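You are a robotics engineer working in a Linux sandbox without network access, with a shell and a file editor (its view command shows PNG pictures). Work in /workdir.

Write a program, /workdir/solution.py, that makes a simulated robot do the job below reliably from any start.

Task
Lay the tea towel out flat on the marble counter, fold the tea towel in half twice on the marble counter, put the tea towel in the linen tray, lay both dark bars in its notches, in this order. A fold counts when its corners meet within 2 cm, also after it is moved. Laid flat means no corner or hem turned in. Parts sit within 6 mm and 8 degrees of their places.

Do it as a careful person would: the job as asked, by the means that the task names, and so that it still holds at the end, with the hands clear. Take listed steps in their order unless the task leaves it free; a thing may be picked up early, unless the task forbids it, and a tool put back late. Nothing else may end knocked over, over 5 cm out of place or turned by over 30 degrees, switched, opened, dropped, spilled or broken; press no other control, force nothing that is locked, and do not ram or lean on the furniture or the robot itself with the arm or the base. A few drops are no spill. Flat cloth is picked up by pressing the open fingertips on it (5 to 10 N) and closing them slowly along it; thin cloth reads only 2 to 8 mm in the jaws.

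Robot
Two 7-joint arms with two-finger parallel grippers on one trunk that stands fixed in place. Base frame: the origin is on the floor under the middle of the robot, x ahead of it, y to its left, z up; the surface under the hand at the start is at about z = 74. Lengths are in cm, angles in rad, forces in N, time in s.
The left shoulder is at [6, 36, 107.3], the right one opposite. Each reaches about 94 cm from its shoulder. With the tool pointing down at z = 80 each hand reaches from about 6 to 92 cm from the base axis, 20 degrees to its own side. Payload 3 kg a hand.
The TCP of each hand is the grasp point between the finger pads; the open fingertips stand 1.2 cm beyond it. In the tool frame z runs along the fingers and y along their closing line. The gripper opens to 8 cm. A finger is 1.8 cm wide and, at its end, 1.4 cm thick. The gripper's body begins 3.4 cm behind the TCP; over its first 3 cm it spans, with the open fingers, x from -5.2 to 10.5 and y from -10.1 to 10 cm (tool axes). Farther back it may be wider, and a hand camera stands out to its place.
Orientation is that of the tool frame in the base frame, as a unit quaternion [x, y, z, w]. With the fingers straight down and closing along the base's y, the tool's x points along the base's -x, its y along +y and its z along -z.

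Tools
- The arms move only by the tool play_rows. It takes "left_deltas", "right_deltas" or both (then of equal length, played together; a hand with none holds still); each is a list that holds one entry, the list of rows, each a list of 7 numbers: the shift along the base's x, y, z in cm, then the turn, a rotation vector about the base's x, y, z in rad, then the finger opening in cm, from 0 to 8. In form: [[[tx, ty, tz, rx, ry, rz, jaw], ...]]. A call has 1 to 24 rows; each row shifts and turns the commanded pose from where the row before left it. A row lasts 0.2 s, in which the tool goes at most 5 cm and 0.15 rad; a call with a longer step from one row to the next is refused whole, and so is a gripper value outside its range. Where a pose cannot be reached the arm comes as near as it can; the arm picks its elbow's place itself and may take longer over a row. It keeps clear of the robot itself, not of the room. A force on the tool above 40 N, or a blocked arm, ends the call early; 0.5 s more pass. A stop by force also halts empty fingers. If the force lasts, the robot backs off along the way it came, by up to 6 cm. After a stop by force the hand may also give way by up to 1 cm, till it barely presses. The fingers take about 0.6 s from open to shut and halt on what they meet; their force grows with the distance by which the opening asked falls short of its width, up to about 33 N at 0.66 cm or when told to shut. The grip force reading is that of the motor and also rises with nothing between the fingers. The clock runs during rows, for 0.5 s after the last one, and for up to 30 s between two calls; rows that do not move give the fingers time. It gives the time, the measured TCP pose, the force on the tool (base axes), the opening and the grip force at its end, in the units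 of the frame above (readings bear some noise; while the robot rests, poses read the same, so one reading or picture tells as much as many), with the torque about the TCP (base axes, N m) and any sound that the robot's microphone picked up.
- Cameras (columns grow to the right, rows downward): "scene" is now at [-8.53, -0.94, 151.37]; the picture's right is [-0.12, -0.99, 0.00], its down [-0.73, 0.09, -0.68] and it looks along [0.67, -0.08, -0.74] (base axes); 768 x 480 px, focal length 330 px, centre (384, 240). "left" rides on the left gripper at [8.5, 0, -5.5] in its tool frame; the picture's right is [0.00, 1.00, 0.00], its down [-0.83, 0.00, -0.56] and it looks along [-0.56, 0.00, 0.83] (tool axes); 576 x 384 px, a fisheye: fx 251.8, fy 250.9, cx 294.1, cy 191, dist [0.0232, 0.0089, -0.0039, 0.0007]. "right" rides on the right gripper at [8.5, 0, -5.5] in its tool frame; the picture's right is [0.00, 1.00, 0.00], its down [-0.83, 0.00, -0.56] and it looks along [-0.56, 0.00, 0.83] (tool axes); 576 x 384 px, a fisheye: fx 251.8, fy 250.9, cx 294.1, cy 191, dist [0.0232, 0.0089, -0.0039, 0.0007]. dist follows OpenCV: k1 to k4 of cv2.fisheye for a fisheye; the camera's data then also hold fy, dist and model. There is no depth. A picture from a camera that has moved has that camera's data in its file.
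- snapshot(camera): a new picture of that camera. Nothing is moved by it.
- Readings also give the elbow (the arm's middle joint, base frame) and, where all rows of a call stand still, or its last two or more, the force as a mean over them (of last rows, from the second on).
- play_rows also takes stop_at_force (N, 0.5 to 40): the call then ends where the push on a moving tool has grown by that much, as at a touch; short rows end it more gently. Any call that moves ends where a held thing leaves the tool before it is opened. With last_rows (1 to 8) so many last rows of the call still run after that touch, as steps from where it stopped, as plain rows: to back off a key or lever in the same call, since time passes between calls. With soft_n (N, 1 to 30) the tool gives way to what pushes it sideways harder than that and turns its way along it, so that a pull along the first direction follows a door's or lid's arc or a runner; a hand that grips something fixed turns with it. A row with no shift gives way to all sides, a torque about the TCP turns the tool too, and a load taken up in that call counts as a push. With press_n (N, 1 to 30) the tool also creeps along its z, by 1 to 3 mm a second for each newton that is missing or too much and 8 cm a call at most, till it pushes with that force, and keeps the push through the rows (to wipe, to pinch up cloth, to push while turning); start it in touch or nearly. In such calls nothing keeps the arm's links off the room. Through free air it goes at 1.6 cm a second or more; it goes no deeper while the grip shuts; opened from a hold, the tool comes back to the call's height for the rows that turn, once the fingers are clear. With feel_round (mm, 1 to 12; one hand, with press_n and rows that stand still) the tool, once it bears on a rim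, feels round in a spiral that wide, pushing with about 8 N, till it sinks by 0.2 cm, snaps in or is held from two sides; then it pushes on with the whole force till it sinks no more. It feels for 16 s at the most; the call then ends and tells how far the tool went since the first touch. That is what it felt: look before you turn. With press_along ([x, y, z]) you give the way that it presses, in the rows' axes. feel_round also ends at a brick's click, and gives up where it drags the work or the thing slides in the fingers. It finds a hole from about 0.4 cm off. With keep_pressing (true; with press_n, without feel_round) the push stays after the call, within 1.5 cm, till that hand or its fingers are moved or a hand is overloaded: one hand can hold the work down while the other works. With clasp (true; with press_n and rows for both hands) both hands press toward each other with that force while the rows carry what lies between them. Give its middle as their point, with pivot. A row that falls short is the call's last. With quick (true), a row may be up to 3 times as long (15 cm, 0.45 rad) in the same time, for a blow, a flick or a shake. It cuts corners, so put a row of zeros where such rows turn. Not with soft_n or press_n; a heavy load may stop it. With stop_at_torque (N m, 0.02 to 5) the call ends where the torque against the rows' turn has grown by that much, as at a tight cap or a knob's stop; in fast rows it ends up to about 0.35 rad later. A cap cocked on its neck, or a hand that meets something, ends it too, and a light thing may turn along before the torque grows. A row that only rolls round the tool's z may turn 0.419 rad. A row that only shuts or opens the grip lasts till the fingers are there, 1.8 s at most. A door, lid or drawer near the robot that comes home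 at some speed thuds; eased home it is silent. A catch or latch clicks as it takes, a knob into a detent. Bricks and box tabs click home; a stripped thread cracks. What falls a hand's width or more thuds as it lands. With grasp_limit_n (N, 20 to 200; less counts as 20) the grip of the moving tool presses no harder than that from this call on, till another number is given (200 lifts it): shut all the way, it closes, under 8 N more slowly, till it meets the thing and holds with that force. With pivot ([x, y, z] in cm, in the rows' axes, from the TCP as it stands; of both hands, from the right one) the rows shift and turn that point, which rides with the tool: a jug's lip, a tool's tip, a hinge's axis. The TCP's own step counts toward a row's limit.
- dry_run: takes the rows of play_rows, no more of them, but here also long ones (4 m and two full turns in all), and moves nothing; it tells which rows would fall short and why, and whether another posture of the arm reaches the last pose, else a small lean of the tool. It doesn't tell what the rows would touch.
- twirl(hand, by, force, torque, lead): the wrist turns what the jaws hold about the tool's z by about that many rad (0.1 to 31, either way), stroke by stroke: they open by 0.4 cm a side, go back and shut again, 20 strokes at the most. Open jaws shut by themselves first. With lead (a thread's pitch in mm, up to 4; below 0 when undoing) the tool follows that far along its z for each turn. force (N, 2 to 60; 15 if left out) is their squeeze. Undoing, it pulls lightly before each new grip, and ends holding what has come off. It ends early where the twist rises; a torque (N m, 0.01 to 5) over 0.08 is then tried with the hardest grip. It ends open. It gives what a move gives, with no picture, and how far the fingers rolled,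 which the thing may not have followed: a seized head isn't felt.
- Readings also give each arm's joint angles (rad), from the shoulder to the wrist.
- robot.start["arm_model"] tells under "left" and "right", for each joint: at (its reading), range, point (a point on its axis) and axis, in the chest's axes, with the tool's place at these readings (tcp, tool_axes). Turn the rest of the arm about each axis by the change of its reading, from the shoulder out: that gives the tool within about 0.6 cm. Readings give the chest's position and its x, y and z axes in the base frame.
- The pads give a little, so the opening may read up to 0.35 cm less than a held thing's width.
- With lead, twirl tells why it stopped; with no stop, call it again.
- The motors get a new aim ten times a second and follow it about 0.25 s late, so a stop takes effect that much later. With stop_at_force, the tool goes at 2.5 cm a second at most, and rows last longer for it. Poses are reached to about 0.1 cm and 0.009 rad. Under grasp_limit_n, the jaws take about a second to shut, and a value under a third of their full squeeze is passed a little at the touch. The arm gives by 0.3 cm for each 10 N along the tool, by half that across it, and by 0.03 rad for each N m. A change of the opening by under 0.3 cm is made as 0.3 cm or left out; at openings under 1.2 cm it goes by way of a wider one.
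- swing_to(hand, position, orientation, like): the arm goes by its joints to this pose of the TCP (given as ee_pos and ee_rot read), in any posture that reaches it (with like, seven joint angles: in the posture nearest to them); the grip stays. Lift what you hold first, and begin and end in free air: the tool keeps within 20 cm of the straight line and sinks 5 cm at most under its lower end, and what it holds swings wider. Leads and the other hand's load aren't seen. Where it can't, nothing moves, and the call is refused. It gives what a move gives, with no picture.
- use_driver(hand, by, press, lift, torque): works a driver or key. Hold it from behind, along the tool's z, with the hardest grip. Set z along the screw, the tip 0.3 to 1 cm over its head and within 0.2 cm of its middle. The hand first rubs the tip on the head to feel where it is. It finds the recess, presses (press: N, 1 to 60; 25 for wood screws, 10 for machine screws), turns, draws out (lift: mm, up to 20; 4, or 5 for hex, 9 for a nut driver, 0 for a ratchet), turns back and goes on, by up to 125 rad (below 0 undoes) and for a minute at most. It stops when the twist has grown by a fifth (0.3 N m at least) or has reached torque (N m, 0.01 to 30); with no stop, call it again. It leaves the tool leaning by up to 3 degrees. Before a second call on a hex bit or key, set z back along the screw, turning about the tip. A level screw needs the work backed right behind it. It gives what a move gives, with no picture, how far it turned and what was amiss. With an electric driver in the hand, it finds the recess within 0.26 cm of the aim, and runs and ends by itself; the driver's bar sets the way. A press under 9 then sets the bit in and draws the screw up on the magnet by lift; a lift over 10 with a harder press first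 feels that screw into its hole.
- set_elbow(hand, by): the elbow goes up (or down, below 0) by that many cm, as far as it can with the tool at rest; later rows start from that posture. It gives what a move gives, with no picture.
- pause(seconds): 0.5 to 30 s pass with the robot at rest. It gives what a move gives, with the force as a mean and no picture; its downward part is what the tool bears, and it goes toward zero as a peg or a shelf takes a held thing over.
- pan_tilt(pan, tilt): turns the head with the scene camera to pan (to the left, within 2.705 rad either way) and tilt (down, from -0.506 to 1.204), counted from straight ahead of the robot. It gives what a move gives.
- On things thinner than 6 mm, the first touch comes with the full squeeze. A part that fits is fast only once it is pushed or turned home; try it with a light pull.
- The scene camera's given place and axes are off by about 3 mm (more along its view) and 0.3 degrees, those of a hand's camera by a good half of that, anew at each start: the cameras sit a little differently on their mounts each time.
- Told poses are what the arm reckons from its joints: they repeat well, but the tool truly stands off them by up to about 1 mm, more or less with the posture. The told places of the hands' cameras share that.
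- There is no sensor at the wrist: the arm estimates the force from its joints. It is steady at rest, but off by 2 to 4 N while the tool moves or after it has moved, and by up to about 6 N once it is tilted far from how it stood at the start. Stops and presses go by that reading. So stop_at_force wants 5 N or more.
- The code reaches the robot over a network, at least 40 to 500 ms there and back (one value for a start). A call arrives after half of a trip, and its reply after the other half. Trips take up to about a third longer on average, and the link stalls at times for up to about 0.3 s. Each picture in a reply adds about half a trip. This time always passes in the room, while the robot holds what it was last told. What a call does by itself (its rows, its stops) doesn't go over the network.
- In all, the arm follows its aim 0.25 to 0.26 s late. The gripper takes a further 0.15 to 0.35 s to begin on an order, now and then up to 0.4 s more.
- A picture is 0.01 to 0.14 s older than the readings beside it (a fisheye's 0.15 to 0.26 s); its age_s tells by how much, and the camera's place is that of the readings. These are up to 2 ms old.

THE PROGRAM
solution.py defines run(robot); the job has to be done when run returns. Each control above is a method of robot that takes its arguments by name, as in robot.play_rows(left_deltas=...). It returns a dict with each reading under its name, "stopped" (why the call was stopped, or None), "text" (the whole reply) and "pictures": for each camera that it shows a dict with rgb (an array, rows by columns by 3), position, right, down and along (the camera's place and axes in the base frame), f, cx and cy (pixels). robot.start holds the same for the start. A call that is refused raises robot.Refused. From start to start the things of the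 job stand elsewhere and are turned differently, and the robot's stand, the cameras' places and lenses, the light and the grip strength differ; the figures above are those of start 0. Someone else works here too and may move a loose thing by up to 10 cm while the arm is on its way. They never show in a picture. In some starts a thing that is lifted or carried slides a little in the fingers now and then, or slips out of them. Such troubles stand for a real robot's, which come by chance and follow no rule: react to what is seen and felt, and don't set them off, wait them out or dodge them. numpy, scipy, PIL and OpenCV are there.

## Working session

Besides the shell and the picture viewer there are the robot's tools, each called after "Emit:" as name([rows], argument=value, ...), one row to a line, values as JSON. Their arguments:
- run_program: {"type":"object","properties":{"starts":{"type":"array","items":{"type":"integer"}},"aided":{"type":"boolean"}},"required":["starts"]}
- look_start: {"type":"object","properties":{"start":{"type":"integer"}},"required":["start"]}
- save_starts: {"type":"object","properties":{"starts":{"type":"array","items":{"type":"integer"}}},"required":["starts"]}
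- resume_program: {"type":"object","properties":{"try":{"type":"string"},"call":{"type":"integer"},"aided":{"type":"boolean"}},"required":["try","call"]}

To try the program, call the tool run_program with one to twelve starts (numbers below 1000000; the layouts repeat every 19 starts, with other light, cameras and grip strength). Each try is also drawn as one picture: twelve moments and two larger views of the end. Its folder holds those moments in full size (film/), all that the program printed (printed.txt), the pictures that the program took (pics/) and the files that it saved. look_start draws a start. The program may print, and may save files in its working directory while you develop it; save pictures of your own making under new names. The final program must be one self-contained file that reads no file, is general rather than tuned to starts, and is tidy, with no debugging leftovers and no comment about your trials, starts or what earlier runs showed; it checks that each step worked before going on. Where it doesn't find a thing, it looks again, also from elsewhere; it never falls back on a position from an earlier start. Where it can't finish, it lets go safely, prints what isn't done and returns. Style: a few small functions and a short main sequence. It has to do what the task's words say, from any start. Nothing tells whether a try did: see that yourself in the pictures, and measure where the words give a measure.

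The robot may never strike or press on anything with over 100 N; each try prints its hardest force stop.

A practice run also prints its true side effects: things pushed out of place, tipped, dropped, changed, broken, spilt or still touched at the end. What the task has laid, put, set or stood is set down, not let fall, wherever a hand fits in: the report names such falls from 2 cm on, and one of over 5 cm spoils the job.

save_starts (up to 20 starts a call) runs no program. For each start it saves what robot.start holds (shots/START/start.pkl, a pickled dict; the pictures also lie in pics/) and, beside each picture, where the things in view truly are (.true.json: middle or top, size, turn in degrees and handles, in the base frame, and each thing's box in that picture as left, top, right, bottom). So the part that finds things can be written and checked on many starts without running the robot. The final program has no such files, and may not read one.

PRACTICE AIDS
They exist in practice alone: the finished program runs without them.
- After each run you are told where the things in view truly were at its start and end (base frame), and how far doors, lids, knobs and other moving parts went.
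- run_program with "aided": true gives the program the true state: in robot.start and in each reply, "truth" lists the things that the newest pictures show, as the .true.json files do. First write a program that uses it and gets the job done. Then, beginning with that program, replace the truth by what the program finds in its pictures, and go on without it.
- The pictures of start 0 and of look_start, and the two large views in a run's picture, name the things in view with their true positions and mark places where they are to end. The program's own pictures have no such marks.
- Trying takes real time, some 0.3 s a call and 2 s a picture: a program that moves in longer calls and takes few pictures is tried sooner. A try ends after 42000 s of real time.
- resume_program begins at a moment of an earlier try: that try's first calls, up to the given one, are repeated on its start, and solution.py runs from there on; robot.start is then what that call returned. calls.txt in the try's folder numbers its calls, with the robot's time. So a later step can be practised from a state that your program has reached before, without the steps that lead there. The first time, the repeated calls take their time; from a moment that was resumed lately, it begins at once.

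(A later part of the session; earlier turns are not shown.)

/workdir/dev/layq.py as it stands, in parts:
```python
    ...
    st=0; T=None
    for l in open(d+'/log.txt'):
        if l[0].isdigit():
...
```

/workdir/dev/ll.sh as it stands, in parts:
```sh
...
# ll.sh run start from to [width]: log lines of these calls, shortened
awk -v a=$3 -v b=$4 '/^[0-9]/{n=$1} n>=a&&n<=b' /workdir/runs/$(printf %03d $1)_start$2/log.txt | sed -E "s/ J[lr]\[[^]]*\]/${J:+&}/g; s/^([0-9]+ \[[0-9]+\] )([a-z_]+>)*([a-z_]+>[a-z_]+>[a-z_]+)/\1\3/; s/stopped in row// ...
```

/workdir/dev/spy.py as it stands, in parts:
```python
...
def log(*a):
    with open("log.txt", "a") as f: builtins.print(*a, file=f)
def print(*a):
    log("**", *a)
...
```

```bash
cd /workdir; ls old dev; grep -h -A1 -E "^def (fold|swing|turn|flip)[a-z_0-9]*\(" -r old dev --include=*.py | grep '"""' | sort | uniq -c | sort -rn | cut -c1-200; python dev/pq.py 64 65 66 | grep -E "^s|sk|\[" | cut -c1-130
```

```text
dev:
base.py
build.sh
c1.py
c2.py
c3.py
chir.py
cq.py
crop.py
droop.py
dry.py
e1.py
e10.py
e2.py
e3.py
e4.py
e5.py
e6.py
e7.py
e8.py
e9.py
ed.py
endv.py
f1.py
f1q.py
f2.py
f2q.py
f3.py
f4.py
f5.py
f6.py
f7.py
f8.py
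f9.py
f9q.py
fq.py
g1.py
h1.py
h2.py
h3.py
h4.py
hang.py
i1.py
i2.py
i3.py
j.py
jj.py
jq.py
jsite.py
jv.sh
jview.py
last.py
layq.py
lays.py
ll.sh
m1q.py
packv.py
pics.py
pinches.py
pq.py
pstat.py
qq.py
rawv.py
sheet.py
smoke.py
smoke2.py
smoke3.py
spy.py
story.py
stripv.py
t2.py
t3.py
t4.py
t_bar.py
t_card.py
t_corner.py
t_edge.py
t_front.py
t_left.py
t_lies.py
t_lies2.py
t_pack.py
t_sheet.py
t_sheet2.py
t_sheet3.py
t_shift.py
t_top.py
t_tray.py
tails.py
tips.py
tools.py
trayv.py
tri.py
tt.py
tv.py
var.sh
x1.py
x10.py
x11.py
x12.py
x13.py
x14.py
x2.py
x3.py
x4.py
x5.py
x6.py
x7.py
x8.py
x9.py
z1.py
zc.py

old:
src_054
src_055
src_056
src_059
src_062
src_064
src_067
src_0840
src_1130
src_1500
src_1630
src_1800
src_1900
      7     """Fold the strip, from the given side if its layers can be caught there, and tell from which side it was."""
      5     """Lift the towel by the middles of its short hems and lay it down doubled, with the open edge to the robot."""
      4     """Fold the strip's left (1) or right (-1) end on to the other, if the pinch there catches both layers."""
      3     """Lift the towel by the middles of its short hems and lay it down doubled; give its corners."""
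      3     """Lift the strip by both ends of its middle line, turn it and lay it down doubled; give its corners."""
      3     """Fold the strip's left (1) or right (-1) end on to the other and pat it down, if the pinch catches both layers."""
      2     """The x at which the first fold is laid down."""
      2     """Lift the towel by the middles of its short hems and lay it down doubled, with the open edge to the robot.
      2     """Lift the towel by the middles of its short hems and lay it down doubled, with its open side to the robot.
      2     """Let go of the fold's right end and swing its left end round on to it."""
      1     """Fold the near hem on to the far one."""
      1     """Fold the left end on to the right one."""
s204
   sk0.91 far-near R(+0.0,+0.0,-0.2) L(-0.2,+0.2,-1.2) len45.3 0.21 0.24
     84 0.9/1.2 (+0.0,+0.0,+0.1) (-0.0,+0.0,+0.2) (+0.1,-0.7,+0.3) (-0.1,+0.1,+1.2) 0.035 [0.1,-0.3] [-0.5,-0.5]
     90 0.9/1.2 (+0.0,+0.0,+0.1) (-0.0,+0.0,+0.2) (+0.1,-0.7,+0.3) (-0.1,+0.1,+1.2) 0.035 [0.1,-0.3] [-0.4,-0.2]
     96 0.9/1.2 (+0.0,+0.0,+0.1) (-0.0,+0.0,+0.2) (+0.1,-0.7,+0.3) (-0.1,+0.1,+1.1) 0.035 [0.1,-0.3] [-0.4,-0.3]
s205
   sk0.62 far-near R(-0.2,-0.7,-0.2) L(+0.3,-0.1,-0.7) len45.3 0.23 0.23
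     81 1.3/1.6 (+0.1,-0.1,+0.1) (-0.1,+0.1,+0.1) (+0.4,-0.6,+1.1) (+0.1,+0.7,+1.5) 0.034 [-0.0,1.0] [-0.4,-0.5]
     87 1.3/1.6 (+0.1,-0.1,+0.1) (-0.1,+0.1,+0.1) (+0.4,-0.6,+1.1) (+0.1,+0.7,+1.5) 0.034 [-0.1,0.9] [-0.4,-0.6]
     93 1.3/1.3 (+0.1,-0.1,+0.1) (-0.1,+0.1,+0.1) (+0.4,-0.7,+0.9) (+0.0,+0.5,+1.3) 0.033 [0.1,0.5] [-0.4,-0.4]
s206
   sk0.70 far-near R(-0.2,-0.7,-0.2) L(+0.1,+0.0,-0.2) len45.2 0.23 0.25
     92 0.5/1.3 (-0.0,-0.1,+0.1) (+0.0,+0.2,+0.2) (+0.2,-0.3,+1.3) (+0.1,+0.2,+1.4) 0.034 [-0.2,-0.2] [0.1,-0.1]
     98 0.5/1.3 (-0.0,-0.1,+0.1) (+0.0,+0.2,+0.2) (+0.2,-0.3,+1.3) (+0.1,+0.2,+1.4) 0.033 [-0.2,-0.2] [-0.1,-0.1]
     104 0.5/1.2 (+0.0,-0.1,+0.1) (+0.0,+0.2,+0.2) (+0.2,-0.3,+1.2) (+0.1,+0.2,+1.3) 0.033 [0.1,-0.2] [0.1,-0.1]
s207
   sk0.42 far-near R(+0.1,-0.8,-0.9) L(+0.5,+0.2,+0.0) len44.9 0.22 0.24
     110 1.2/2.0 (-0.1,-0.3,+0.1) (+0.0,+0.3,+1.2) (-0.4,+0.2,+1.5) (-0.5,+0.8,+1.7) 0.036 [0.2,0.5] [-0.5,-0.0]
     116 1.2/2.0 (+0.0,-0.3,+0.1) (+0.0,+0.3,+1.2) (-0.3,+0.2,+1.5) (-0.4,+0.8,+1.7) 0.036 [0.1,0.6] [-0.5,0.0]
     122 1.0/1.6 (+0.1,-0.2,+0.1) (-0.0,+0.2,+1.1) (-0.2,+0.4,+1.3) (-0.3,+0.7,+1.4) 0.034 [-0.1,0.6] [-0.5,-0.3]
s208
s209
   sk0.30 far-near R(+0.1,-0.2,-0.2) L(+0.4,-0.2,-0.1) len45.5 0.21 0.18
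     96 1.5/1.6 (+0.1,-0.0,+0.1) (-0.0,+0.1,+0.2) (+1.0,-0.9,+0.6) (+1.1,-0.9,+0.7) 0.034 [1.3,-0.2] [0.3,-0.1]
     102 1.5/1.6 (+0.1,-0.0,+0.1) (-0.0,+0.1,+0.2) (+1.0,-0.9,+0.6) (+1.1,-0.9,+0.7) 0.034 [1.3,-0.3] [0.4,-0.2]
     108 1.6/1.7 (+0.1,-0.0,+0.1) (-0.0,+0.1,+0.2) (+1.0,-1.0,+0.6) (+1.1,-1.0,+0.8) 0.034 [1.4,-0.3] [0.2,-0.2]
s210
   sk0.75 far-near R(-0.1,-0.1,-0.2) L(-0.1,+0.1,-1.1) len45.4 0.2 0.29
     79 0.9/1.7 (+0.0,-0.1,+0.1) (+0.0,+0.0,+0.3) (-0.2,-0.8,+0.3) (-0.1,+0.1,+1.7) 0.033 [-0.0,-0.4] [-0.2,-0.3]
     85 0.9/1.7 (+0.0,-0.1,+0.1) (+0.0,+0.0,+0.3) (-0.2,-0.8,+0.3) (-0.1,+0.1,+1.7) 0.033 [-0.0,-0.3] [-0.1,-0.3]
     91 0.9/1.7 (+0.0,-0.1,+0.1) (+0.0,+0.0,+0.3) (-0.2,-0.8,+0.3) (-0.1,+0.1,+1.7) 0.033 [-0.0,-0.4] [-0.1,-0.3]
s211
   sk0.24 far-near R(+0.2,-0.5,-1.4) L(+0.4,-0.1,-0.1) len45.2 0.22 0.22
     79 0.5/1.6 (+0.1,-0.2,+0.1) (-0.1,+0.2,+1.1) (-0.0,+0.1,+1.4) (-0.0,+0.3,+1.6) 0.034 [0.0,0.1] [-0.2,-0.2]
     85 0.5/1.6 (+0.1,-0.2,+0.1) (-0.1,+0.2,+1.1) (-0.0,+0.1,+1.4) (-0.0,+0.3,+1.6) 0.034 [0.0,0.2] [-0.5,-0.3]
     91 0.5/1.5 (+0.2,-0.2,+0.1) (-0.2,+0.2,+1.0) (+0.0,+0.0,+1.3) (+0.0,+0.3,+1.5) 0.034 [0.1,0.1] [-0.3,-0.3]
s212
   sk0.51 far-near R(-0.1,-1.0,-1.2) L(+0.0,-0.1,-0.8) len45.0 0.22 0.25
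     79 1.5/1.9 (-0.0,-0.2,+0.1) (+0.1,+0.1,+1.1) (+0.2,-0.8,+1.1) (-0.8,+0.4,+1.8) 0.032 [0.1,0.4] [-0.4,-0.4]
     85 1.5/1.7 (+0.0,-0.0,+0.1) (-0.1,+0.1,+1.0) (+0.2,-0.6,+0.9) (-0.7,+0.6,+1.5) 0.032 [-0.0,0.6] [-0.4,-0.4]
     91 1.5/1.6 (+0.0,-0.0,+0.1) (-0.1,+0.1,+0.8) (+0.2,-0.8,+0.7) (-0.7,+0.5,+1.3) 0.031 [0.0,0.4] [-0.4,-0.3]
s213
   sk0.49 far-near R(-0.1,-0.3,-0.1) L(+0.2,-0.2,-0.1) len45.5 0.22 0.22
     79 2.2/2.4 (-0.0,+0.0,+0.2) (+0.1,+0.0,+0.4) (-0.4,+0.2,+1.3) (+0.4,+2.2,+1.0) 0.033 [0.6,0.0] [-0.1,-0.3]
     85 2.1/2.2 (+0.0,+0.0,+0.2) (+0.0,+0.0,+0.3) (-0.4,+0.2,+1.0) (+0.4,+2.1,+0.8) 0.032 [0.5,-0.1] [-0.1,-0.3]
     91 1.9/2.0 (+0.0,+0.0,+0.1) (-0.0,+0.0,+0.3) (-0.4,+0.1,+0.9) (+0.5,+1.8,+0.8) 0.031 [0.3,-0.2] [-0.0,-0.3]
s214
   sk0.66 far-near R(-0.1,-0.1,-0.4) L(+0.0,+0.0,-1.1) len45.4 0.21 0.22
     79 1.7/1.8 (+0.0,+0.0,+0.1) (+0.0,+0.0,+0.3) (+0.9,-1.4,+0.1) (+0.2,-0.1,+1.2) 0.033 [0.2,0.3] [-0.5,-0.2]
     85 1.7/1.8 (+0.0,+0.0,+0.1) (+0.0,+0.0,+0.3) (+0.9,-1.4,+0.1) (+0.2,-0.1,+1.2) 0.034 [0.2,0.2] [-0.5,-0.4]
     91 1.7/1.8 (+0.0,+0.0,+0.1) (+0.0,+0.0,+0.3) (+0.9,-1.4,+0.1) (+0.1,-0.1,+1.1) 0.034 [0.1,0.4] [-0.5,-0.3]
s215
   sk0.58 far-near R(+0.4,+0.4,-0.1) L(-0.3,+0.9,-0.3) len45.2 0.22 0.22
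     109 5.1/5.1 (+0.2,+0.1,+0.1) (-0.2,-0.2,+0.2) (+2.2,+4.3,+0.4) (+0.4,-0.4,+0.3) 0.040 [0.2,0.6] [-0.1,1.2]
     115 5.6/5.6 (+0.2,+0.2,+0.1) (-0.2,-0.1,+0.2) (+2.3,+4.2,+0.3) (+0.4,-1.0,+0.2) 0.039 [0.3,0.5] [0.5,1.2]
     121 5.7/5.7 (+0.2,+0.2,+0.1) (-0.2,-0.2,+0.2) (+1.5,+4.5,+0.3) (+0.8,-1.2,+0.3) 0.047 [0.1,0.1] [0.3,1.6]
s216
   sk0.50 far-near R(+0.1,-0.8,-0.9) L(+0.4,-0.1,-0.1) len45.2 0.21 0.21
     97 1.0/1.4 (+0.0,-0.2,+0.1) (-0.1,+0.2,+0.7) (-0.4,-0.4,+1.1) (-0.6,+0.6,+1.2) 0.033 [0.1,0.2] [-0.4,-0.2]
s217
   sk0.52 far-near R(+0.1,-0.2,+0.0) L(+0.3,-0.3,-0.1) len45.3 0.22 0.25
     79 1.2/1.3 (+0.1,-0.1,+0.5) (-0.1,+0.1,+0.5) (+0.0,-0.7,+0.9) (-0.3,+0.5,+1.1) 0.034 [0.2,0.4] [-0.5,-0.4]
s219
   sk0.69 far-near R(+0.1,+0.0,-0.2) L(+0.4,+0.0,+0.0) len45.4 0.25 0.23
     79 1.3/1.4 (+0.1,+0.0,+0.1) (-0.1,+0.0,+0.2) (+0.1,-0.8,+0.8) (-0.2,+0.5,+1.1) 0.035 [-0.1,0.5] [-0.7,-0.4]
s220
   sk0.17 far-near R(-0.7,-0.9,-0.3) L(-0.1,+0.0,-0.8) len45.2 0.21 0.21
     79 2.0/2.2 (-0.3,-0.2,+0.1) (+0.3,+0.1,+0.3) (+1.1,-1.6,+1.1) (+0.6,-0.5,+2.1) 0.034 [0.8,0.3] [-0.6,-0.4]
s221
   sk0.30 far-near R(-0.2,-0.6,-0.2) L(+0.6,-0.3,-0.1) len45.4 0.22 0.22
     97 1.3/2.0 (-0.1,-0.2,+0.1) (+0.1,+0.2,+0.3) (+0.2,-0.2,+1.3) (-0.1,+1.1,+1.6) 0.037 [0.2,0.6] [-0.6,-0.2]
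s222
s223
s224
   sk0.58 far-near R(-0.3,-0.2,-0.2) L(+0.3,+0.0,-0.6) len45.4 0.22 0.22
     80 0.8/1.4 (-0.1,-0.1,+0.1) (+0.0,+0.1,+0.3) (-0.4,-0.1,+0.7) (-0.5,+0.6,+1.3) 0.034 [0.1,0.0] [-0.4,-0.4]
s225
   sk0.01 far-near R(+0.4,-0.3,-0.2) L(-0.3,+0.6,-0.2) len45.2 0.21 0.24
     114 0.8/1.9 (+0.1,-0.1,+0.1) (-0.1,+0.1,+0.2) (+0.4,+0.3,+1.4) (-0.4,+0.1,+1.9) 0.032 [0.1,-0.5] [0.2,0.0]
s226
   sk0.37 far-near R(-0.1,-0.9,+0.1) L(-0.2,-0.3,-0.7) len45.0 0.22 0.22
     154 1.1/2.3 (-0.1,-0.2,+0.4) (+0.1,+0.1,+0.4) (-0.5,+0.0,+1.2) (+0.1,+0.9,+2.4) 0.032 [-0.1,0.4] [-0.1,-0.2]
s227
   sk0.46 far-near R(-0.1,-1.0,-0.8) L(+0.4,-0.1,-0.2) len45.1 0.27 0.27
     79 1.7/2.2 (-0.1,-0.4,+0.1) (+0.1,+0.5,+0.9) (+0.5,-1.2,+1.7) (+0.2,+0.4,+2.1) 0.032 [0.1,1.1] [-0.7,-0.5]
s228
   sk0.61 far-near R(+0.0,+0.1,-0.3) L(+0.0,+0.0,-0.5) len45.4 0.2 0.2
     148 1.4/1.9 (+0.1,+0.2,+0.1) (-0.1,-0.2,+0.2) (+0.1,-1.2,+0.7) (+0.6,-0.1,+1.9) 0.037 [0.2,-0.3] [-0.3,-0.2]
s229
   sk0.37 far-near R(-0.1,-1.0,-0.9) L(+0.2,-0.3,-0.1) len45.1 0.23 0.27
     79 0.7/1.5 (-0.2,-0.1,+0.1) (+0.1,+0.1,+1.0) (-0.4,-0.4,+1.4) (-0.4,+0.3,+1.5) 0.034 [-0.0,-0.1] [-0.2,-0.3]
s230
   sk0.46 far-near R(-0.1,-0.1,-0.4) L(+0.4,+0.2,-0.2) len45.3 0.2 0.23
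     92 0.6/1.1 (+0.1,+0.1,+0.1) (-0.0,-0.0,+0.3) (-0.2,-0.0,+0.7) (-0.2,+0.6,+1.0) 0.032 [0.2,-0.1] [-0.3,-0.2]
s231
   sk0.39 far-near R(-0.2,-0.3,-0.3) L(-0.2,+0.2,-1.2) len45.2 0.2 0.23
     79 1.1/1.5 (+0.0,-0.0,+0.1) (+0.0,+0.1,+0.2) (+0.1,-1.0,+0.1) (-0.1,-0.2,+1.4) 0.034 [0.1,-0.2] [-0.4,-0.3]
s232
s233
   sk0.69 far-near R(-0.2,-0.3,-0.2) L(+0.2,-0.3,-0.2) len45.5 0.21 0.21
     79 1.7/1.8 (-0.1,-0.1,+0.1) (+0.0,+0.1,+0.3) (+1.1,-1.1,+0.9) (+0.4,+0.5,+1.4) 0.032 [0.5,1.1] [-0.7,-0.4]
s234
   sk0.50 far-near R(-0.4,-0.7,-0.2) L(+0.4,+0.5,-0.6) len44.4 0.22 0.22
     247 1.5/2.1 (-0.2,-0.2,+0.1) (+0.2,+0.2,+0.3) (-0.2,+0.7,+0.3) (+0.0,+1.2,+1.5) 0.040 [1.2,-0.1] [0.1,-0.2]
s235
   sk0.64 far-near R(+0.3,+0.4,-0.1) L(-0.4,+1.1,-1.2) len45.1 0.22 0.25
     132 0.8/1.5 (+0.1,+0.2,+0.1) (-0.1,-0.2,+0.2) (-0.3,+0.6,+0.4) (-0.2,-0.2,+1.5) 0.033 [0.1,-0.3] [0.3,-0.0]
s236
   sk0.22 far-near R(-0.1,-0.3,-0.3) L(+0.3,-0.3,-0.3) len45.3 0.27 0.23
     79 1.6/1.7 (+0.0,-0.1,+0.1) (-0.1,+0.1,+0.2) (+0.5,-0.9,+0.9) (-0.1,+0.6,+1.4) 0.030 [-0.1,0.9] [-0.6,-0.4]
s238
   sk0.26 far-near R(-0.1,-0.6,-0.1) L(+0.4,-0.2,-0.1) len45.1 0.21 0.25
     79 1.0/1.8 (-0.1,-0.1,+0.1) (+0.0,+0.1,+0.2) (-0.2,+0.2,+1.8) (-0.2,+0.9,+1.6) 0.031 [-0.1,0.6] [0.0,-0.3]
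s239
   sk0.44 far-near R(-0.2,-0.6,-0.3) L(-0.4,+0.0,-0.9) len45.1 0.24 0.27
     79 1.8/1.9 (+0.0,-0.0,+0.1) (+0.0,+0.1,+0.3) (+0.7,-1.6,+0.1) (-0.2,-0.4,+1.2) 0.039 [0.2,0.3] [-0.6,-0.4]
s240
   sk0.57 far-near R(+0.2,-0.1,+0.1) L(+0.2,-0.1,-1.1) len45.2 0.27 0.23
     84 1.0/1.7 (+0.2,-0.0,+0.2) (-0.2,+0.0,+0.1) (-0.3,-0.4,+0.4) (-0.4,+0.6,+1.6) 0.032 [0.1,-0.1] [-0.4,-0.3]
s241
   sk0.74 far-near R(+0.2,-1.1,-1.4) L(-0.3,-0.4,-0.3) len45.0 0.19 0.22
     88 1.7/2.2 (+0.0,-0.2,+0.2) (-0.0,+0.2,+1.2) (+0.1,-0.6,+1.4) (-0.8,+0.9,+1.9) 0.034 [0.2,0.8] [-0.7,-0.4]
```

```bash
cd /workdir; grep -H "STOP.*held thing" runs/0[5-6]*_*/log.txt | grep -v -E "bar" | sed -E 's/ J[lr]\[[^]]*\]//g; s/runs\///; s/\/log.txt//; s/ F\[[^]]*\]//g; s/: the held.*//; s/stopped in row//; s/(spread>|spread_by_corner>)//g' | cut -c1-150; grep -h "take_corners>grip" runs/06[78]*/log.txt | grep -o " o[0-9.]*" | tr '\n' ' '
```

```text
050_start59:71 [157] press L[53.3,34.2,75.4] o1.36 R[53.0,-9.6,75.5] o1.3 STOP  9 (right hand)
050_start62:86 [210] move L[57.4,27.3,79.2] o0.13 R[57.5,-11.2,79.2] o0.0 STOP  3 (right hand)
050_start65:20 [41] pinch_tail>trail>move L[53.6,-0.1,137.3] o0.0 R[50.8,-30.2,104.0] o8.0 STOP  17 (left hand)
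050_start70:72 [169] press L[62.7,35.7,75.5] o1.4 R[63.1,-1.4,75.6] o1.1 STOP  9 (left hand)
052_start80:115 [267] spread_by_hem>lay_flat>rise>move L[44.0,33.8,83.8] o0.0 R[45.5,-7.9,83.7] o0.25 STOP  3 (left hand)
052_start80:137 [314] pinch_tail>trail>move L[47.6,30.7,86.7] o0.0 R[50.2,-31.8,104.0] o3.95 STOP  3 (left hand)
053_start83:125 [250] pinch_tail>pinch_tip>pinch>press R[45.6,5.7,76.0] o1.38 STOP  11 (right hand)
053_start88:71 [188] press L[53.2,36.6,75.4] o1.27 R[53.6,-0.4,75.4] o1.46 STOP  12 (left hand)
053_start90:35 [65] lay_diagonal>rise>move R[64.2,16.0,81.1] o0.0 STOP  3 (right hand)
053_start91:72 [194] press L[63.4,39.2,75.5] o1.39 R[64.1,2.4,75.4] o1.34 STOP  12 (right hand)
054_start116:34 [65] lay_diagonal>rise>move R[56.2,16.7,81.4] o0.0 STOP  3 (right hand)
054_start116:127 [301] lay_diagonal>rise>move R[58.6,13.5,79.2] o0.0 STOP  2 (right hand)
056_start134:97 [249] fold_again>pinch>press L[47.4,17.7,75.5] o1.24 STOP  10 (left hand)
057_start145:135 [303] fold_once>move L[59.2,38.1,85.5] o0.0 R[59.2,-2.3,85.5] o0.24 STOP  5 (left hand)
058_start154:92 [203] <genexpr>>pinch>press L[46.0,10.8,75.7] o1.32 STOP  10 (left hand)
058_start156:30 [56] lay_diagonal>rise>move R[59.0,11.1,81.3] o0.0 STOP  3 (right hand)
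058_start157:88 [197] <genexpr>>pinch>press L[50.6,7.1,75.6] o1.36 STOP  10 (left hand)
058_start162:189 [420] pinch_tail>trail>move L[57.1,24.8,90.8] o0.0 R[55.2,-26.2,104.0] o3.97 STOP  4 (left hand)
059_start176:60 [132] fold_once>move L[65.3,27.3,81.0] o0.27 R[64.6,-12.6,81.0] o0.0 STOP  3 (right hand)
061_start175:30 [58] lay_diagonal>rise>move R[57.9,13.3,80.7] o0.0 STOP  3 (right hand)
061_start179:30 [61] lay_diagonal>rise>move R[56.6,8.9,81.2] o0.0 STOP  3 (right hand)
062_start180:109 [241] first>move L[50.6,37.3,82.4] o0.22 R[50.6,-2.6,82.4] o0.0 STOP  3 (right hand)
062_start183:35 [76] lay_diagonal>rise>move R[60.2,15.0,80.7] o0.0 STOP  3 (right hand)
064_start208:30 [57] lay_diagonal>rise>move R[59.5,5.7,81.0] o0.0 STOP  3 (right hand)
066_start232:30 [61] lay_diagonal>rise>move R[59.6,9.2,81.3] o0.0 STOP  3 (right hand)
066_start234:104 [238] lay_diagonal>feel L[37.6,28.5,105.9] o0.26 R[37.6,-14.0,106.0] o0.0 STOP  10 (right hand)
067_start249:30 [59] lay_diagonal>rise>move R[56.1,11.0,81.5] o0.0 STOP  3 (right hand)
068_start262:30 [69] lay_diagonal>rise>move R[69.8,15.9,81.3] o0.0 STOP  3 (right hand)
068_start262:118 [313] <genexpr>>pinch>press L[61.9,35.2,75.4] o1.25 STOP  10 (left hand)
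 o0.44  o0.46  o0.45  o0.43  o0.43  o0.43  o0.43  o0.44  o0.43  o0.49  o0.5  o0.43  o0.43  o0.46  o0.44  o0.43  o0.46  o0.43 
```

```bash
cd /workdir; cat > dev/stops.py <<'E'
import sys,re,glob,numpy as np
S={'L':(6,36),'R':(6,-36)}; tot={}
for run in sys.argv[1:]:
  for d in sorted(glob.glob(f'runs/{int(run):03d}_start*')):
    L=open(d+'/log.txt').read().split('\n')
    for i,l in enumerate(L):
        if not l[:1].isdigit(): continue
        hs={h:np.array(eval(p)) for h,p in re.findall(r' ([LR])(\[[^]]*\])',l)}
        if not hs: continue
        rs={h:np.hypot(*(p[:2]-S[h])) for h,p in hs.items()}
        who=l.split()[2]
        if who.endswith('press') and 'stroke' in who: tot.setdefault(int(min(rs.values())//2*2),[]).append('passed' in l)
        if 'STOP' in l and ('passed' in l or 'block' in l):
            n=re.findall(r'at (\d+) N',' '.join(L[i:i+4]))
            print(d[5:],l.split()[0],'>'.join(who.split('>')[-3:]),{h:(p.tolist(),round(rs[h])) for h,p in hs.items()},re.findall(r'\((\w+) hand',l),n,'block' if 'block' in l else '')
print({k:(sum(v),len(v)) for k,v in sorted(tot.items())})
E
python dev/stops.py 57 58 59 61 62 63 64 65 66 67 68; grep -h -o "the hardest at [0-9]* N" runs/0[56]*/*.txt 2>/dev/null | sort | uniq -c | head; ls runs/068_start254; grep -n -E "^(75|76|237|238) " runs/068_start254/calls.txt
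```

```text
057_start142 74 pinch>grip>shift {'L': ([41.2, 35.0, 75.4], 35)} ['left'] [] 
057_start145 22 >pinch>press {'L': ([46.1, 34.5, 75.3], 40)} ['left'] [] 
058_start158 265 slide_sheet>stroke>press {'L': ([43.2, 22.4, 75.5], 40), 'R': ([43.6, -6.8, 75.4], 48)} ['left'] [] block
058_start158 348 slide_sheet>stroke>press {'L': ([43.5, 22.2, 75.4], 40), 'R': ([44.3, -6.8, 75.4], 48)} ['left'] [] block
059_start167 66 pinch_tip>pinch>press {'R': ([70.3, 22.5, 76.8], 87)} ['right'] [] 
062_start180 24 draw_in>stroke>press {'L': ([41.3, 31.6, 75.2], 36)} ['left'] [] 
067_start248 140 fetch_bar>stroke>press {'R': ([45.8, -26.7, 75.2], 41)} ['right'] [] 
067_start248 141 fetch_bar>stroke>press {'R': ([45.8, -23.6, 75.2], 42)} ['right'] [] 
068_start254 64 stroke>rise>move {'L': ([32.2, 22.1, 75.4], 30), 'R': ([32.1, -6.1, 75.4], 40)} ['left'] ['90'] 
068_start254 75 draw_in>stroke>press {'L': ([33.9, 26.1, 75.4], 30)} ['left'] [] 
068_start254 76 draw_in>stroke>press {'L': ([35.0, 25.3, 75.4], 31)} ['left'] [] 
068_start254 237 draw_in>stroke>press {'L': ([36.6, 26.7, 75.4], 32)} ['left'] [] 
068_start254 238 draw_in>stroke>press {'L': ([37.2, 26.0, 75.4], 33)} ['left'] [] 
{28: (1, 6), 30: (2, 9), 32: (1, 2), 34: (1, 1), 36: (0, 23), 38: (0, 9), 40: (2, 9), 42: (0, 18), 44: (0, 58), 46: (0, 55), 48: (0, 26), 50: (0, 43), 52: (0, 26), 54: (0, 27), 56: (0, 40), 58: (0, 18), 60: (0, 24), 62: (0, 6), 64: (0, 7), 66: (0, 16), 68: (0, 5), 70: (0, 4), 72: (0, 3), 74: (0, 5), 76: (0, 5)}
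calls.txt
film
film.png
log.txt
pics
printed.txt
solution.py
75:75 164.8 s play_rows
76:76 166.2 s play_rows
237:237 558.7 s play_rows
238:238 560.0 s play_rows
```

```bash
cd /workdir; wc -l src/*; cat src/p0_head.py src/p3_move.py
```

```text
   58 src/p0_head.py
  287 src/p1_see.py
  144 src/p2_things.py
  192 src/p3_move.py
  332 src/p4_towel.py
  156 src/p5_fold.py
  112 src/p6_bars.py
 1281 total
"""Spread a tea towel, fold it twice, put it in the linen tray and lay two bars across it.

Lengths are in cm and angles in degrees, in the robot's base frame.
"""
from collections import namedtuple
from contextlib import suppress
from itertools import product, takewhile

import cv2
import numpy as np
from scipy import ndimage
from scipy.optimize import least_squares, minimize
from scipy.spatial.transform import Rotation

TOP = 74.0                      # height of the counter
TOUCH = 75.4                    # TCP height with the fingertips on cloth
LONG, SHORT = 45.0, 35.0        # the towel's sides
STRIPE = 1.765                  # width of its stripes
PUSH = 10                       # N with which the fingertips bear on cloth
CLEAR = 0.10                    # the worst misfit of a corner that lies open
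INSET = 1.7                     # a corner is pinched this far along its hem
SPAN = 41.2                     # between the hands when they hold a long hem taut
SKEW = 0.6                      # of the spread towel, with which its layers come out even
OVERHANG = 4.0                  # of the folded towel's corner, to take it by its faces
DIAGONAL = 38                   # angle between its diagonal and its long sides
TRAY = (28.0, 22.8)             # outer size of the tray
RIM, END_WALL = 78.6, 77.3      # heights of its notched walls and of its end walls
NOTCH, NOTCH_FLOOR = 6.0, 77.3  # how far the notches lie from its middle, and their height
BAR = (24.4, 1.6)               # length and thickness of a bar
GRIP_HEIGHT = 1.5               # of the TCP over a held bar's underside
TRIES, ROUNDS = 8, 14           # fresh starts with the towel, and rounds of looking and acting in a step
PATIENCE = 3000                 # seconds after which the towel is given up
NEAREST = 38.0                  # the hands rise freely only this far from the trunk
CRAMPED = 40.0                  # and pinch well only this far from their shoulders
HANDS = ("left", "right")
SHOULDER = {"left": np.array([6, 36, 107.3]), "right": np.array([6, -36, 107.3])}
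MID_YAW = {"left": -65, "right": 35}    # the middle of each wrist's turning range
DOWN = Rotation.from_quat([0, 1, 0, 0])


class Trouble(Exception):
    """A step did not work out."""


def unit(v):
    return np.asarray(v, float) / np.linalg.norm(v)


def way(angle):
    return np.array([np.cos(np.radians(angle)), np.sin(np.radians(angle))])


def heading(v):
    return np.degrees(np.arctan2(v[1], v[0]))


def left_of(v):
    return np.array([-v[1], v[0]])


# ---------------------------------------------------------------- moving

def pose(at, z, yaw, lean=0.0, pitch=0.0):
    """A hand's pose: it faces the heading yaw; its fingers point down, but to the right by lean and ahead by pitch."""
    return np.array([at[0], at[1], z, yaw, lean, pitch], float)


def raised(spot, z):
    return pose(spot, z, *spot[3:])


def reach(hand, at):
    return np.linalg.norm(at[:2] - SHOULDER[hand][:2])


def wrist_turn(hand, yaw):
    """The heading as it lies within the hand's turning range."""
    return (yaw - MID_YAW[hand] + 180) % 360 - 180 + MID_YAW[hand]


Edge = namedtuple("Edge", "at along inward dip", defaults=[0.0])


def over(hand, edge, z):
    """The pose over a point of an edge, with the jaws across it and tilted down outside it by its dip."""
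    return pose(edge.at, z, wrist_turn(hand, heading(edge.along)), -edge.dip * left_of(edge.along) @ edge.inward)


def orientation(hand, spot):
    """The tool's orientation for a pose, tipped outward where the arm is too short for it and inward where cramped."""
    out, angles = spot[:3] - SHOULDER[hand], np.arange(-40, 80) * 0.015
    turn = Rotation.from_euler("xyz", [-spot[4], -spot[5], spot[3]], degrees=True) * DOWN
    tips = Rotation.from_rotvec(np.outer(angles, unit([out[1], -out[0], 0]))) * turn
    fingers = tips.apply([0, 0, 1])
    wrist = out - 20.7 * fingers
    along = (wrist * fingers).sum(1)
    stretch = np.hypot(along, np.linalg.norm(wrist - along[:, None] * fingers, axis=1) - 8.8)
    strain = np.abs(stretch - np.clip(stretch, np.clip(spot[2] - 58, 19, 27), 70))
    return tips[int(np.argmin(strain + 0.5 * np.abs(angles)))]


class Arms:
    """Both arms and the cameras."""

    def __init__(self, robot):
        self.robot, self.state = robot, dict(robot.start)
        self.jaw = {hand: self.opening(hand) * (self.opening(hand) > 2) for hand in HANDS}
        self.white = {}

    def at(self, hand):
        return np.array(self.state[hand + "_ee_pos"], float)

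    def turn(self, hand):
        return Rotation.from_quat(self.state[hand + "_ee_rot"])

    def here(self, hand, z=None):
        """The upright pose nearest to the hand's, at height z if that is given."""
        q = (self.turn(hand) * DOWN.inv()).as_quat()
        yaw = wrist_turn(hand, np.degrees(2 * np.arctan2(q[2], q[3])))
        return pose(self.at(hand), z or self.at(hand)[2], yaw)

    def aloft(self, hand, z):
        """The upright pose over the hand, at height z or more."""
        x, y, height, yaw = self.here(hand)[:4]
        return pose((max(x, NEAREST), y), max(z, height), yaw)

    def opening(self, hand):
        return min(self.state[hand + "_opening"], 8.0)

    def holds(self, hand):
        return self.jaw[hand] == 0 and self.opening(hand) > 0.08

    def play(self, rows, **options):
        """Play rows for one or both hands and tell whether they were cut short."""
        for first in range(0, max(map(len, rows.values()), default=0), 24):
            deltas = {hand + "_deltas": [np.asarray(r[first:first + 24], float).tolist()] for hand, r in rows.items()}
            try:
                self.state.update(self.robot.play_rows(**deltas, **options))
            except self.robot.Refused as refusal:
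                raise Trouble(f"a move was refused: {refusal}") from refusal
            if self.state["stopped"]:
                return True
        return False

    def leg(self, hand, start, turn, end, count):
        """The rows that take a hand from a pose, held at the given turn, to another."""
        extra = (turn * orientation(hand, start).inv()).as_rotvec()
        turns = Rotation.concatenate([Rotation.from_rotvec(extra * (1 - s)) * orientation(hand, start + (end - start) * s)
                                      for s in np.linspace(0, 1, count + 1)])
        shift = np.tile((end - start)[:3] / count, (count, 1))
        return np.c_[shift, (turns[1:] * turns[:-1].inv()).as_rotvec(), np.full(count, self.jaw[hand])]

    def rows(self, paths, step):
        """The rows that take the hands through their lists of poses together."""
        rows, starts = {hand: [] for hand in paths}, {hand: (self.here(hand), self.turn(hand)) for hand in paths}
        for ends in zip(*paths.values()):
            count, excess = 1, 2
            while excess > 1 and count < 200:
                legs = {hand: self.leg(hand, *starts[hand], end, count) for hand, end in zip(paths, ends)}
                excess = max(np.linalg.norm(leg[:, :6].reshape(-1, 2, 3) / [[step], [0.145]], axis=2).max()
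                             for leg in legs.values())
                count = int(np.ceil(count * excess))
            for hand, end in zip(paths, ends):
                rows[hand] += list(legs[hand])
                starts[hand] = end, orientation(hand, end)
        return rows

    def move(self, step=4.8, **paths):
        """Move the hands through their lists of poses, by at most step in a row."""
        if self.play(self.rows(paths, step)):
            raise Trouble(self.state["stopped"].split(";")[0])
        for hand, path in paths.items():
            if np.linalg.norm(self.at(hand) - path[-1][:3]) > 1.5:
                raise Trouble(f"the {hand} hand did not get where it was sent")

    def feel(self, force, **paths):
        """Move slowly and tell whether a push of that force ended the move."""
        return self.play(self.rows(paths, 0.5), stop_at_force=force)

    def shift(self, **ways):
        """Shift the hands as they are turned."""
        count = 1 + int(max(map(np.linalg.norm, ways.values())) / 2.5)
        self.play({hand: [[*np.divide(by, count), 0, 0, 0, self.jaw[hand]]] * count for hand, by in ways.items()})

    def grip(self, width, *hands):
        self.jaw.update(dict.fromkeys(hands, width))
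        self.shift(**dict.fromkeys(hands, (0, 0, 0)))

    def press(self, force, **steps):
        """Bear down on what lies under the fingertips, then go on through rows while pressing.

        The push is lighter near the shoulder, where the arm is stiff and a sliding fingertip judders.
        """
        if min(reach(hand, self.at(hand)) for hand in steps) < CRAMPED - 3:
            force = min(force, 6)
        steps = {hand: [[0] * 6 + [self.jaw[hand]]] * 4 + rows for hand, rows in steps.items()}
        for first in range(0, max(map(len, steps.values())), 24):
            self.play({hand: rows[first:first + 24] for hand, rows in steps.items()}, press_n=force)

    def touch_down(self, **spots):
        """Bring the hands to just over their poses, or to whatever the fingertips meet first."""
        self.move(**{hand: [raised(spot, max(self.at(hand)[2] - 4, 80.5)), raised(spot, 80.5)] for hand, spot in spots.items()})
        self.feel(10, **{hand: [raised(spot, spot[2] + 0.8)] for hand, spot in spots.items()})

    def pinch(self, width, **edges):
        """Press the open fingertips on the cloth and close them along it, farther in if they catch nothing.

        One finger sweeps an edge inward against the other. Where an edge has no inward, both close alike.
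        """
        widths, step = np.linspace(width, 1.4, round((width - 1.4) / 0.6) + 1, retstep=True)
        for beyond, dip in ((2, 0), (1.3, 2), (-0.3, 0)):
            self.jaw.update(dict.fromkeys(edges, width))
            self.touch_down(**{hand: over(hand, Edge(at + (width / 2 - beyond) * inward, along, inward, max(dip, least)), TOUCH)
                               for hand, (at, along, inward, least) in edges.items()})
            self.press(PUSH, **{hand: [[*edge.inward * -step / 2, 0, 0, 0, 0, w] for w in widths[1:]]
                                for hand, edge in edges.items()})
            self.grip(0, *edges)
            edges = {hand: edge for hand, edge in edges.items() if not self.holds(hand)}
            if not edges:
                return
        raise Trouble("the pinch caught no cloth")

    def rise(self, *hands, z=88):
        self.move(**{hand: [self.here(hand, max(81.5, self.at(hand)[2])), self.aloft(hand, z)] for hand in hands})

    def release(self, width, *hands):
        self.grip(width, *hands)
        self.rise(*hands)

    def stroke(self, force, width, **paths):
        """Press the fingertips on something at the first of some poses and slide it through the others."""
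        self.jaw.update(dict.fromkeys(paths, width))
        self.move(**{hand: [raised(path[0], 88)] for hand, path in paths.items()})
        self.touch_down(**{hand: path[0] for hand, path in paths.items()})
        self.press(force, **self.rows({hand: [raised(spot, self.at(hand)[2]) for spot in path[1:]]
                                       for hand, path in paths.items()}, 0.6))
        self.rise(*paths)

    def attempts(self, count):
        """Count attempts for as long as there is time for them."""
        return takewhile(lambda _: self.state["t"] < PATIENCE, range(count))

    def rest(self, seconds):
        self.state.update(self.robot.pause(seconds=seconds))

    def look(self, camera):
        pic = self.robot.snapshot(camera=camera)["pictures"][camera]
        if camera not in self.white:
            self.white[camera] = marble_white(pic["rgb"])
        return balanced(pic, self.white[camera])
```

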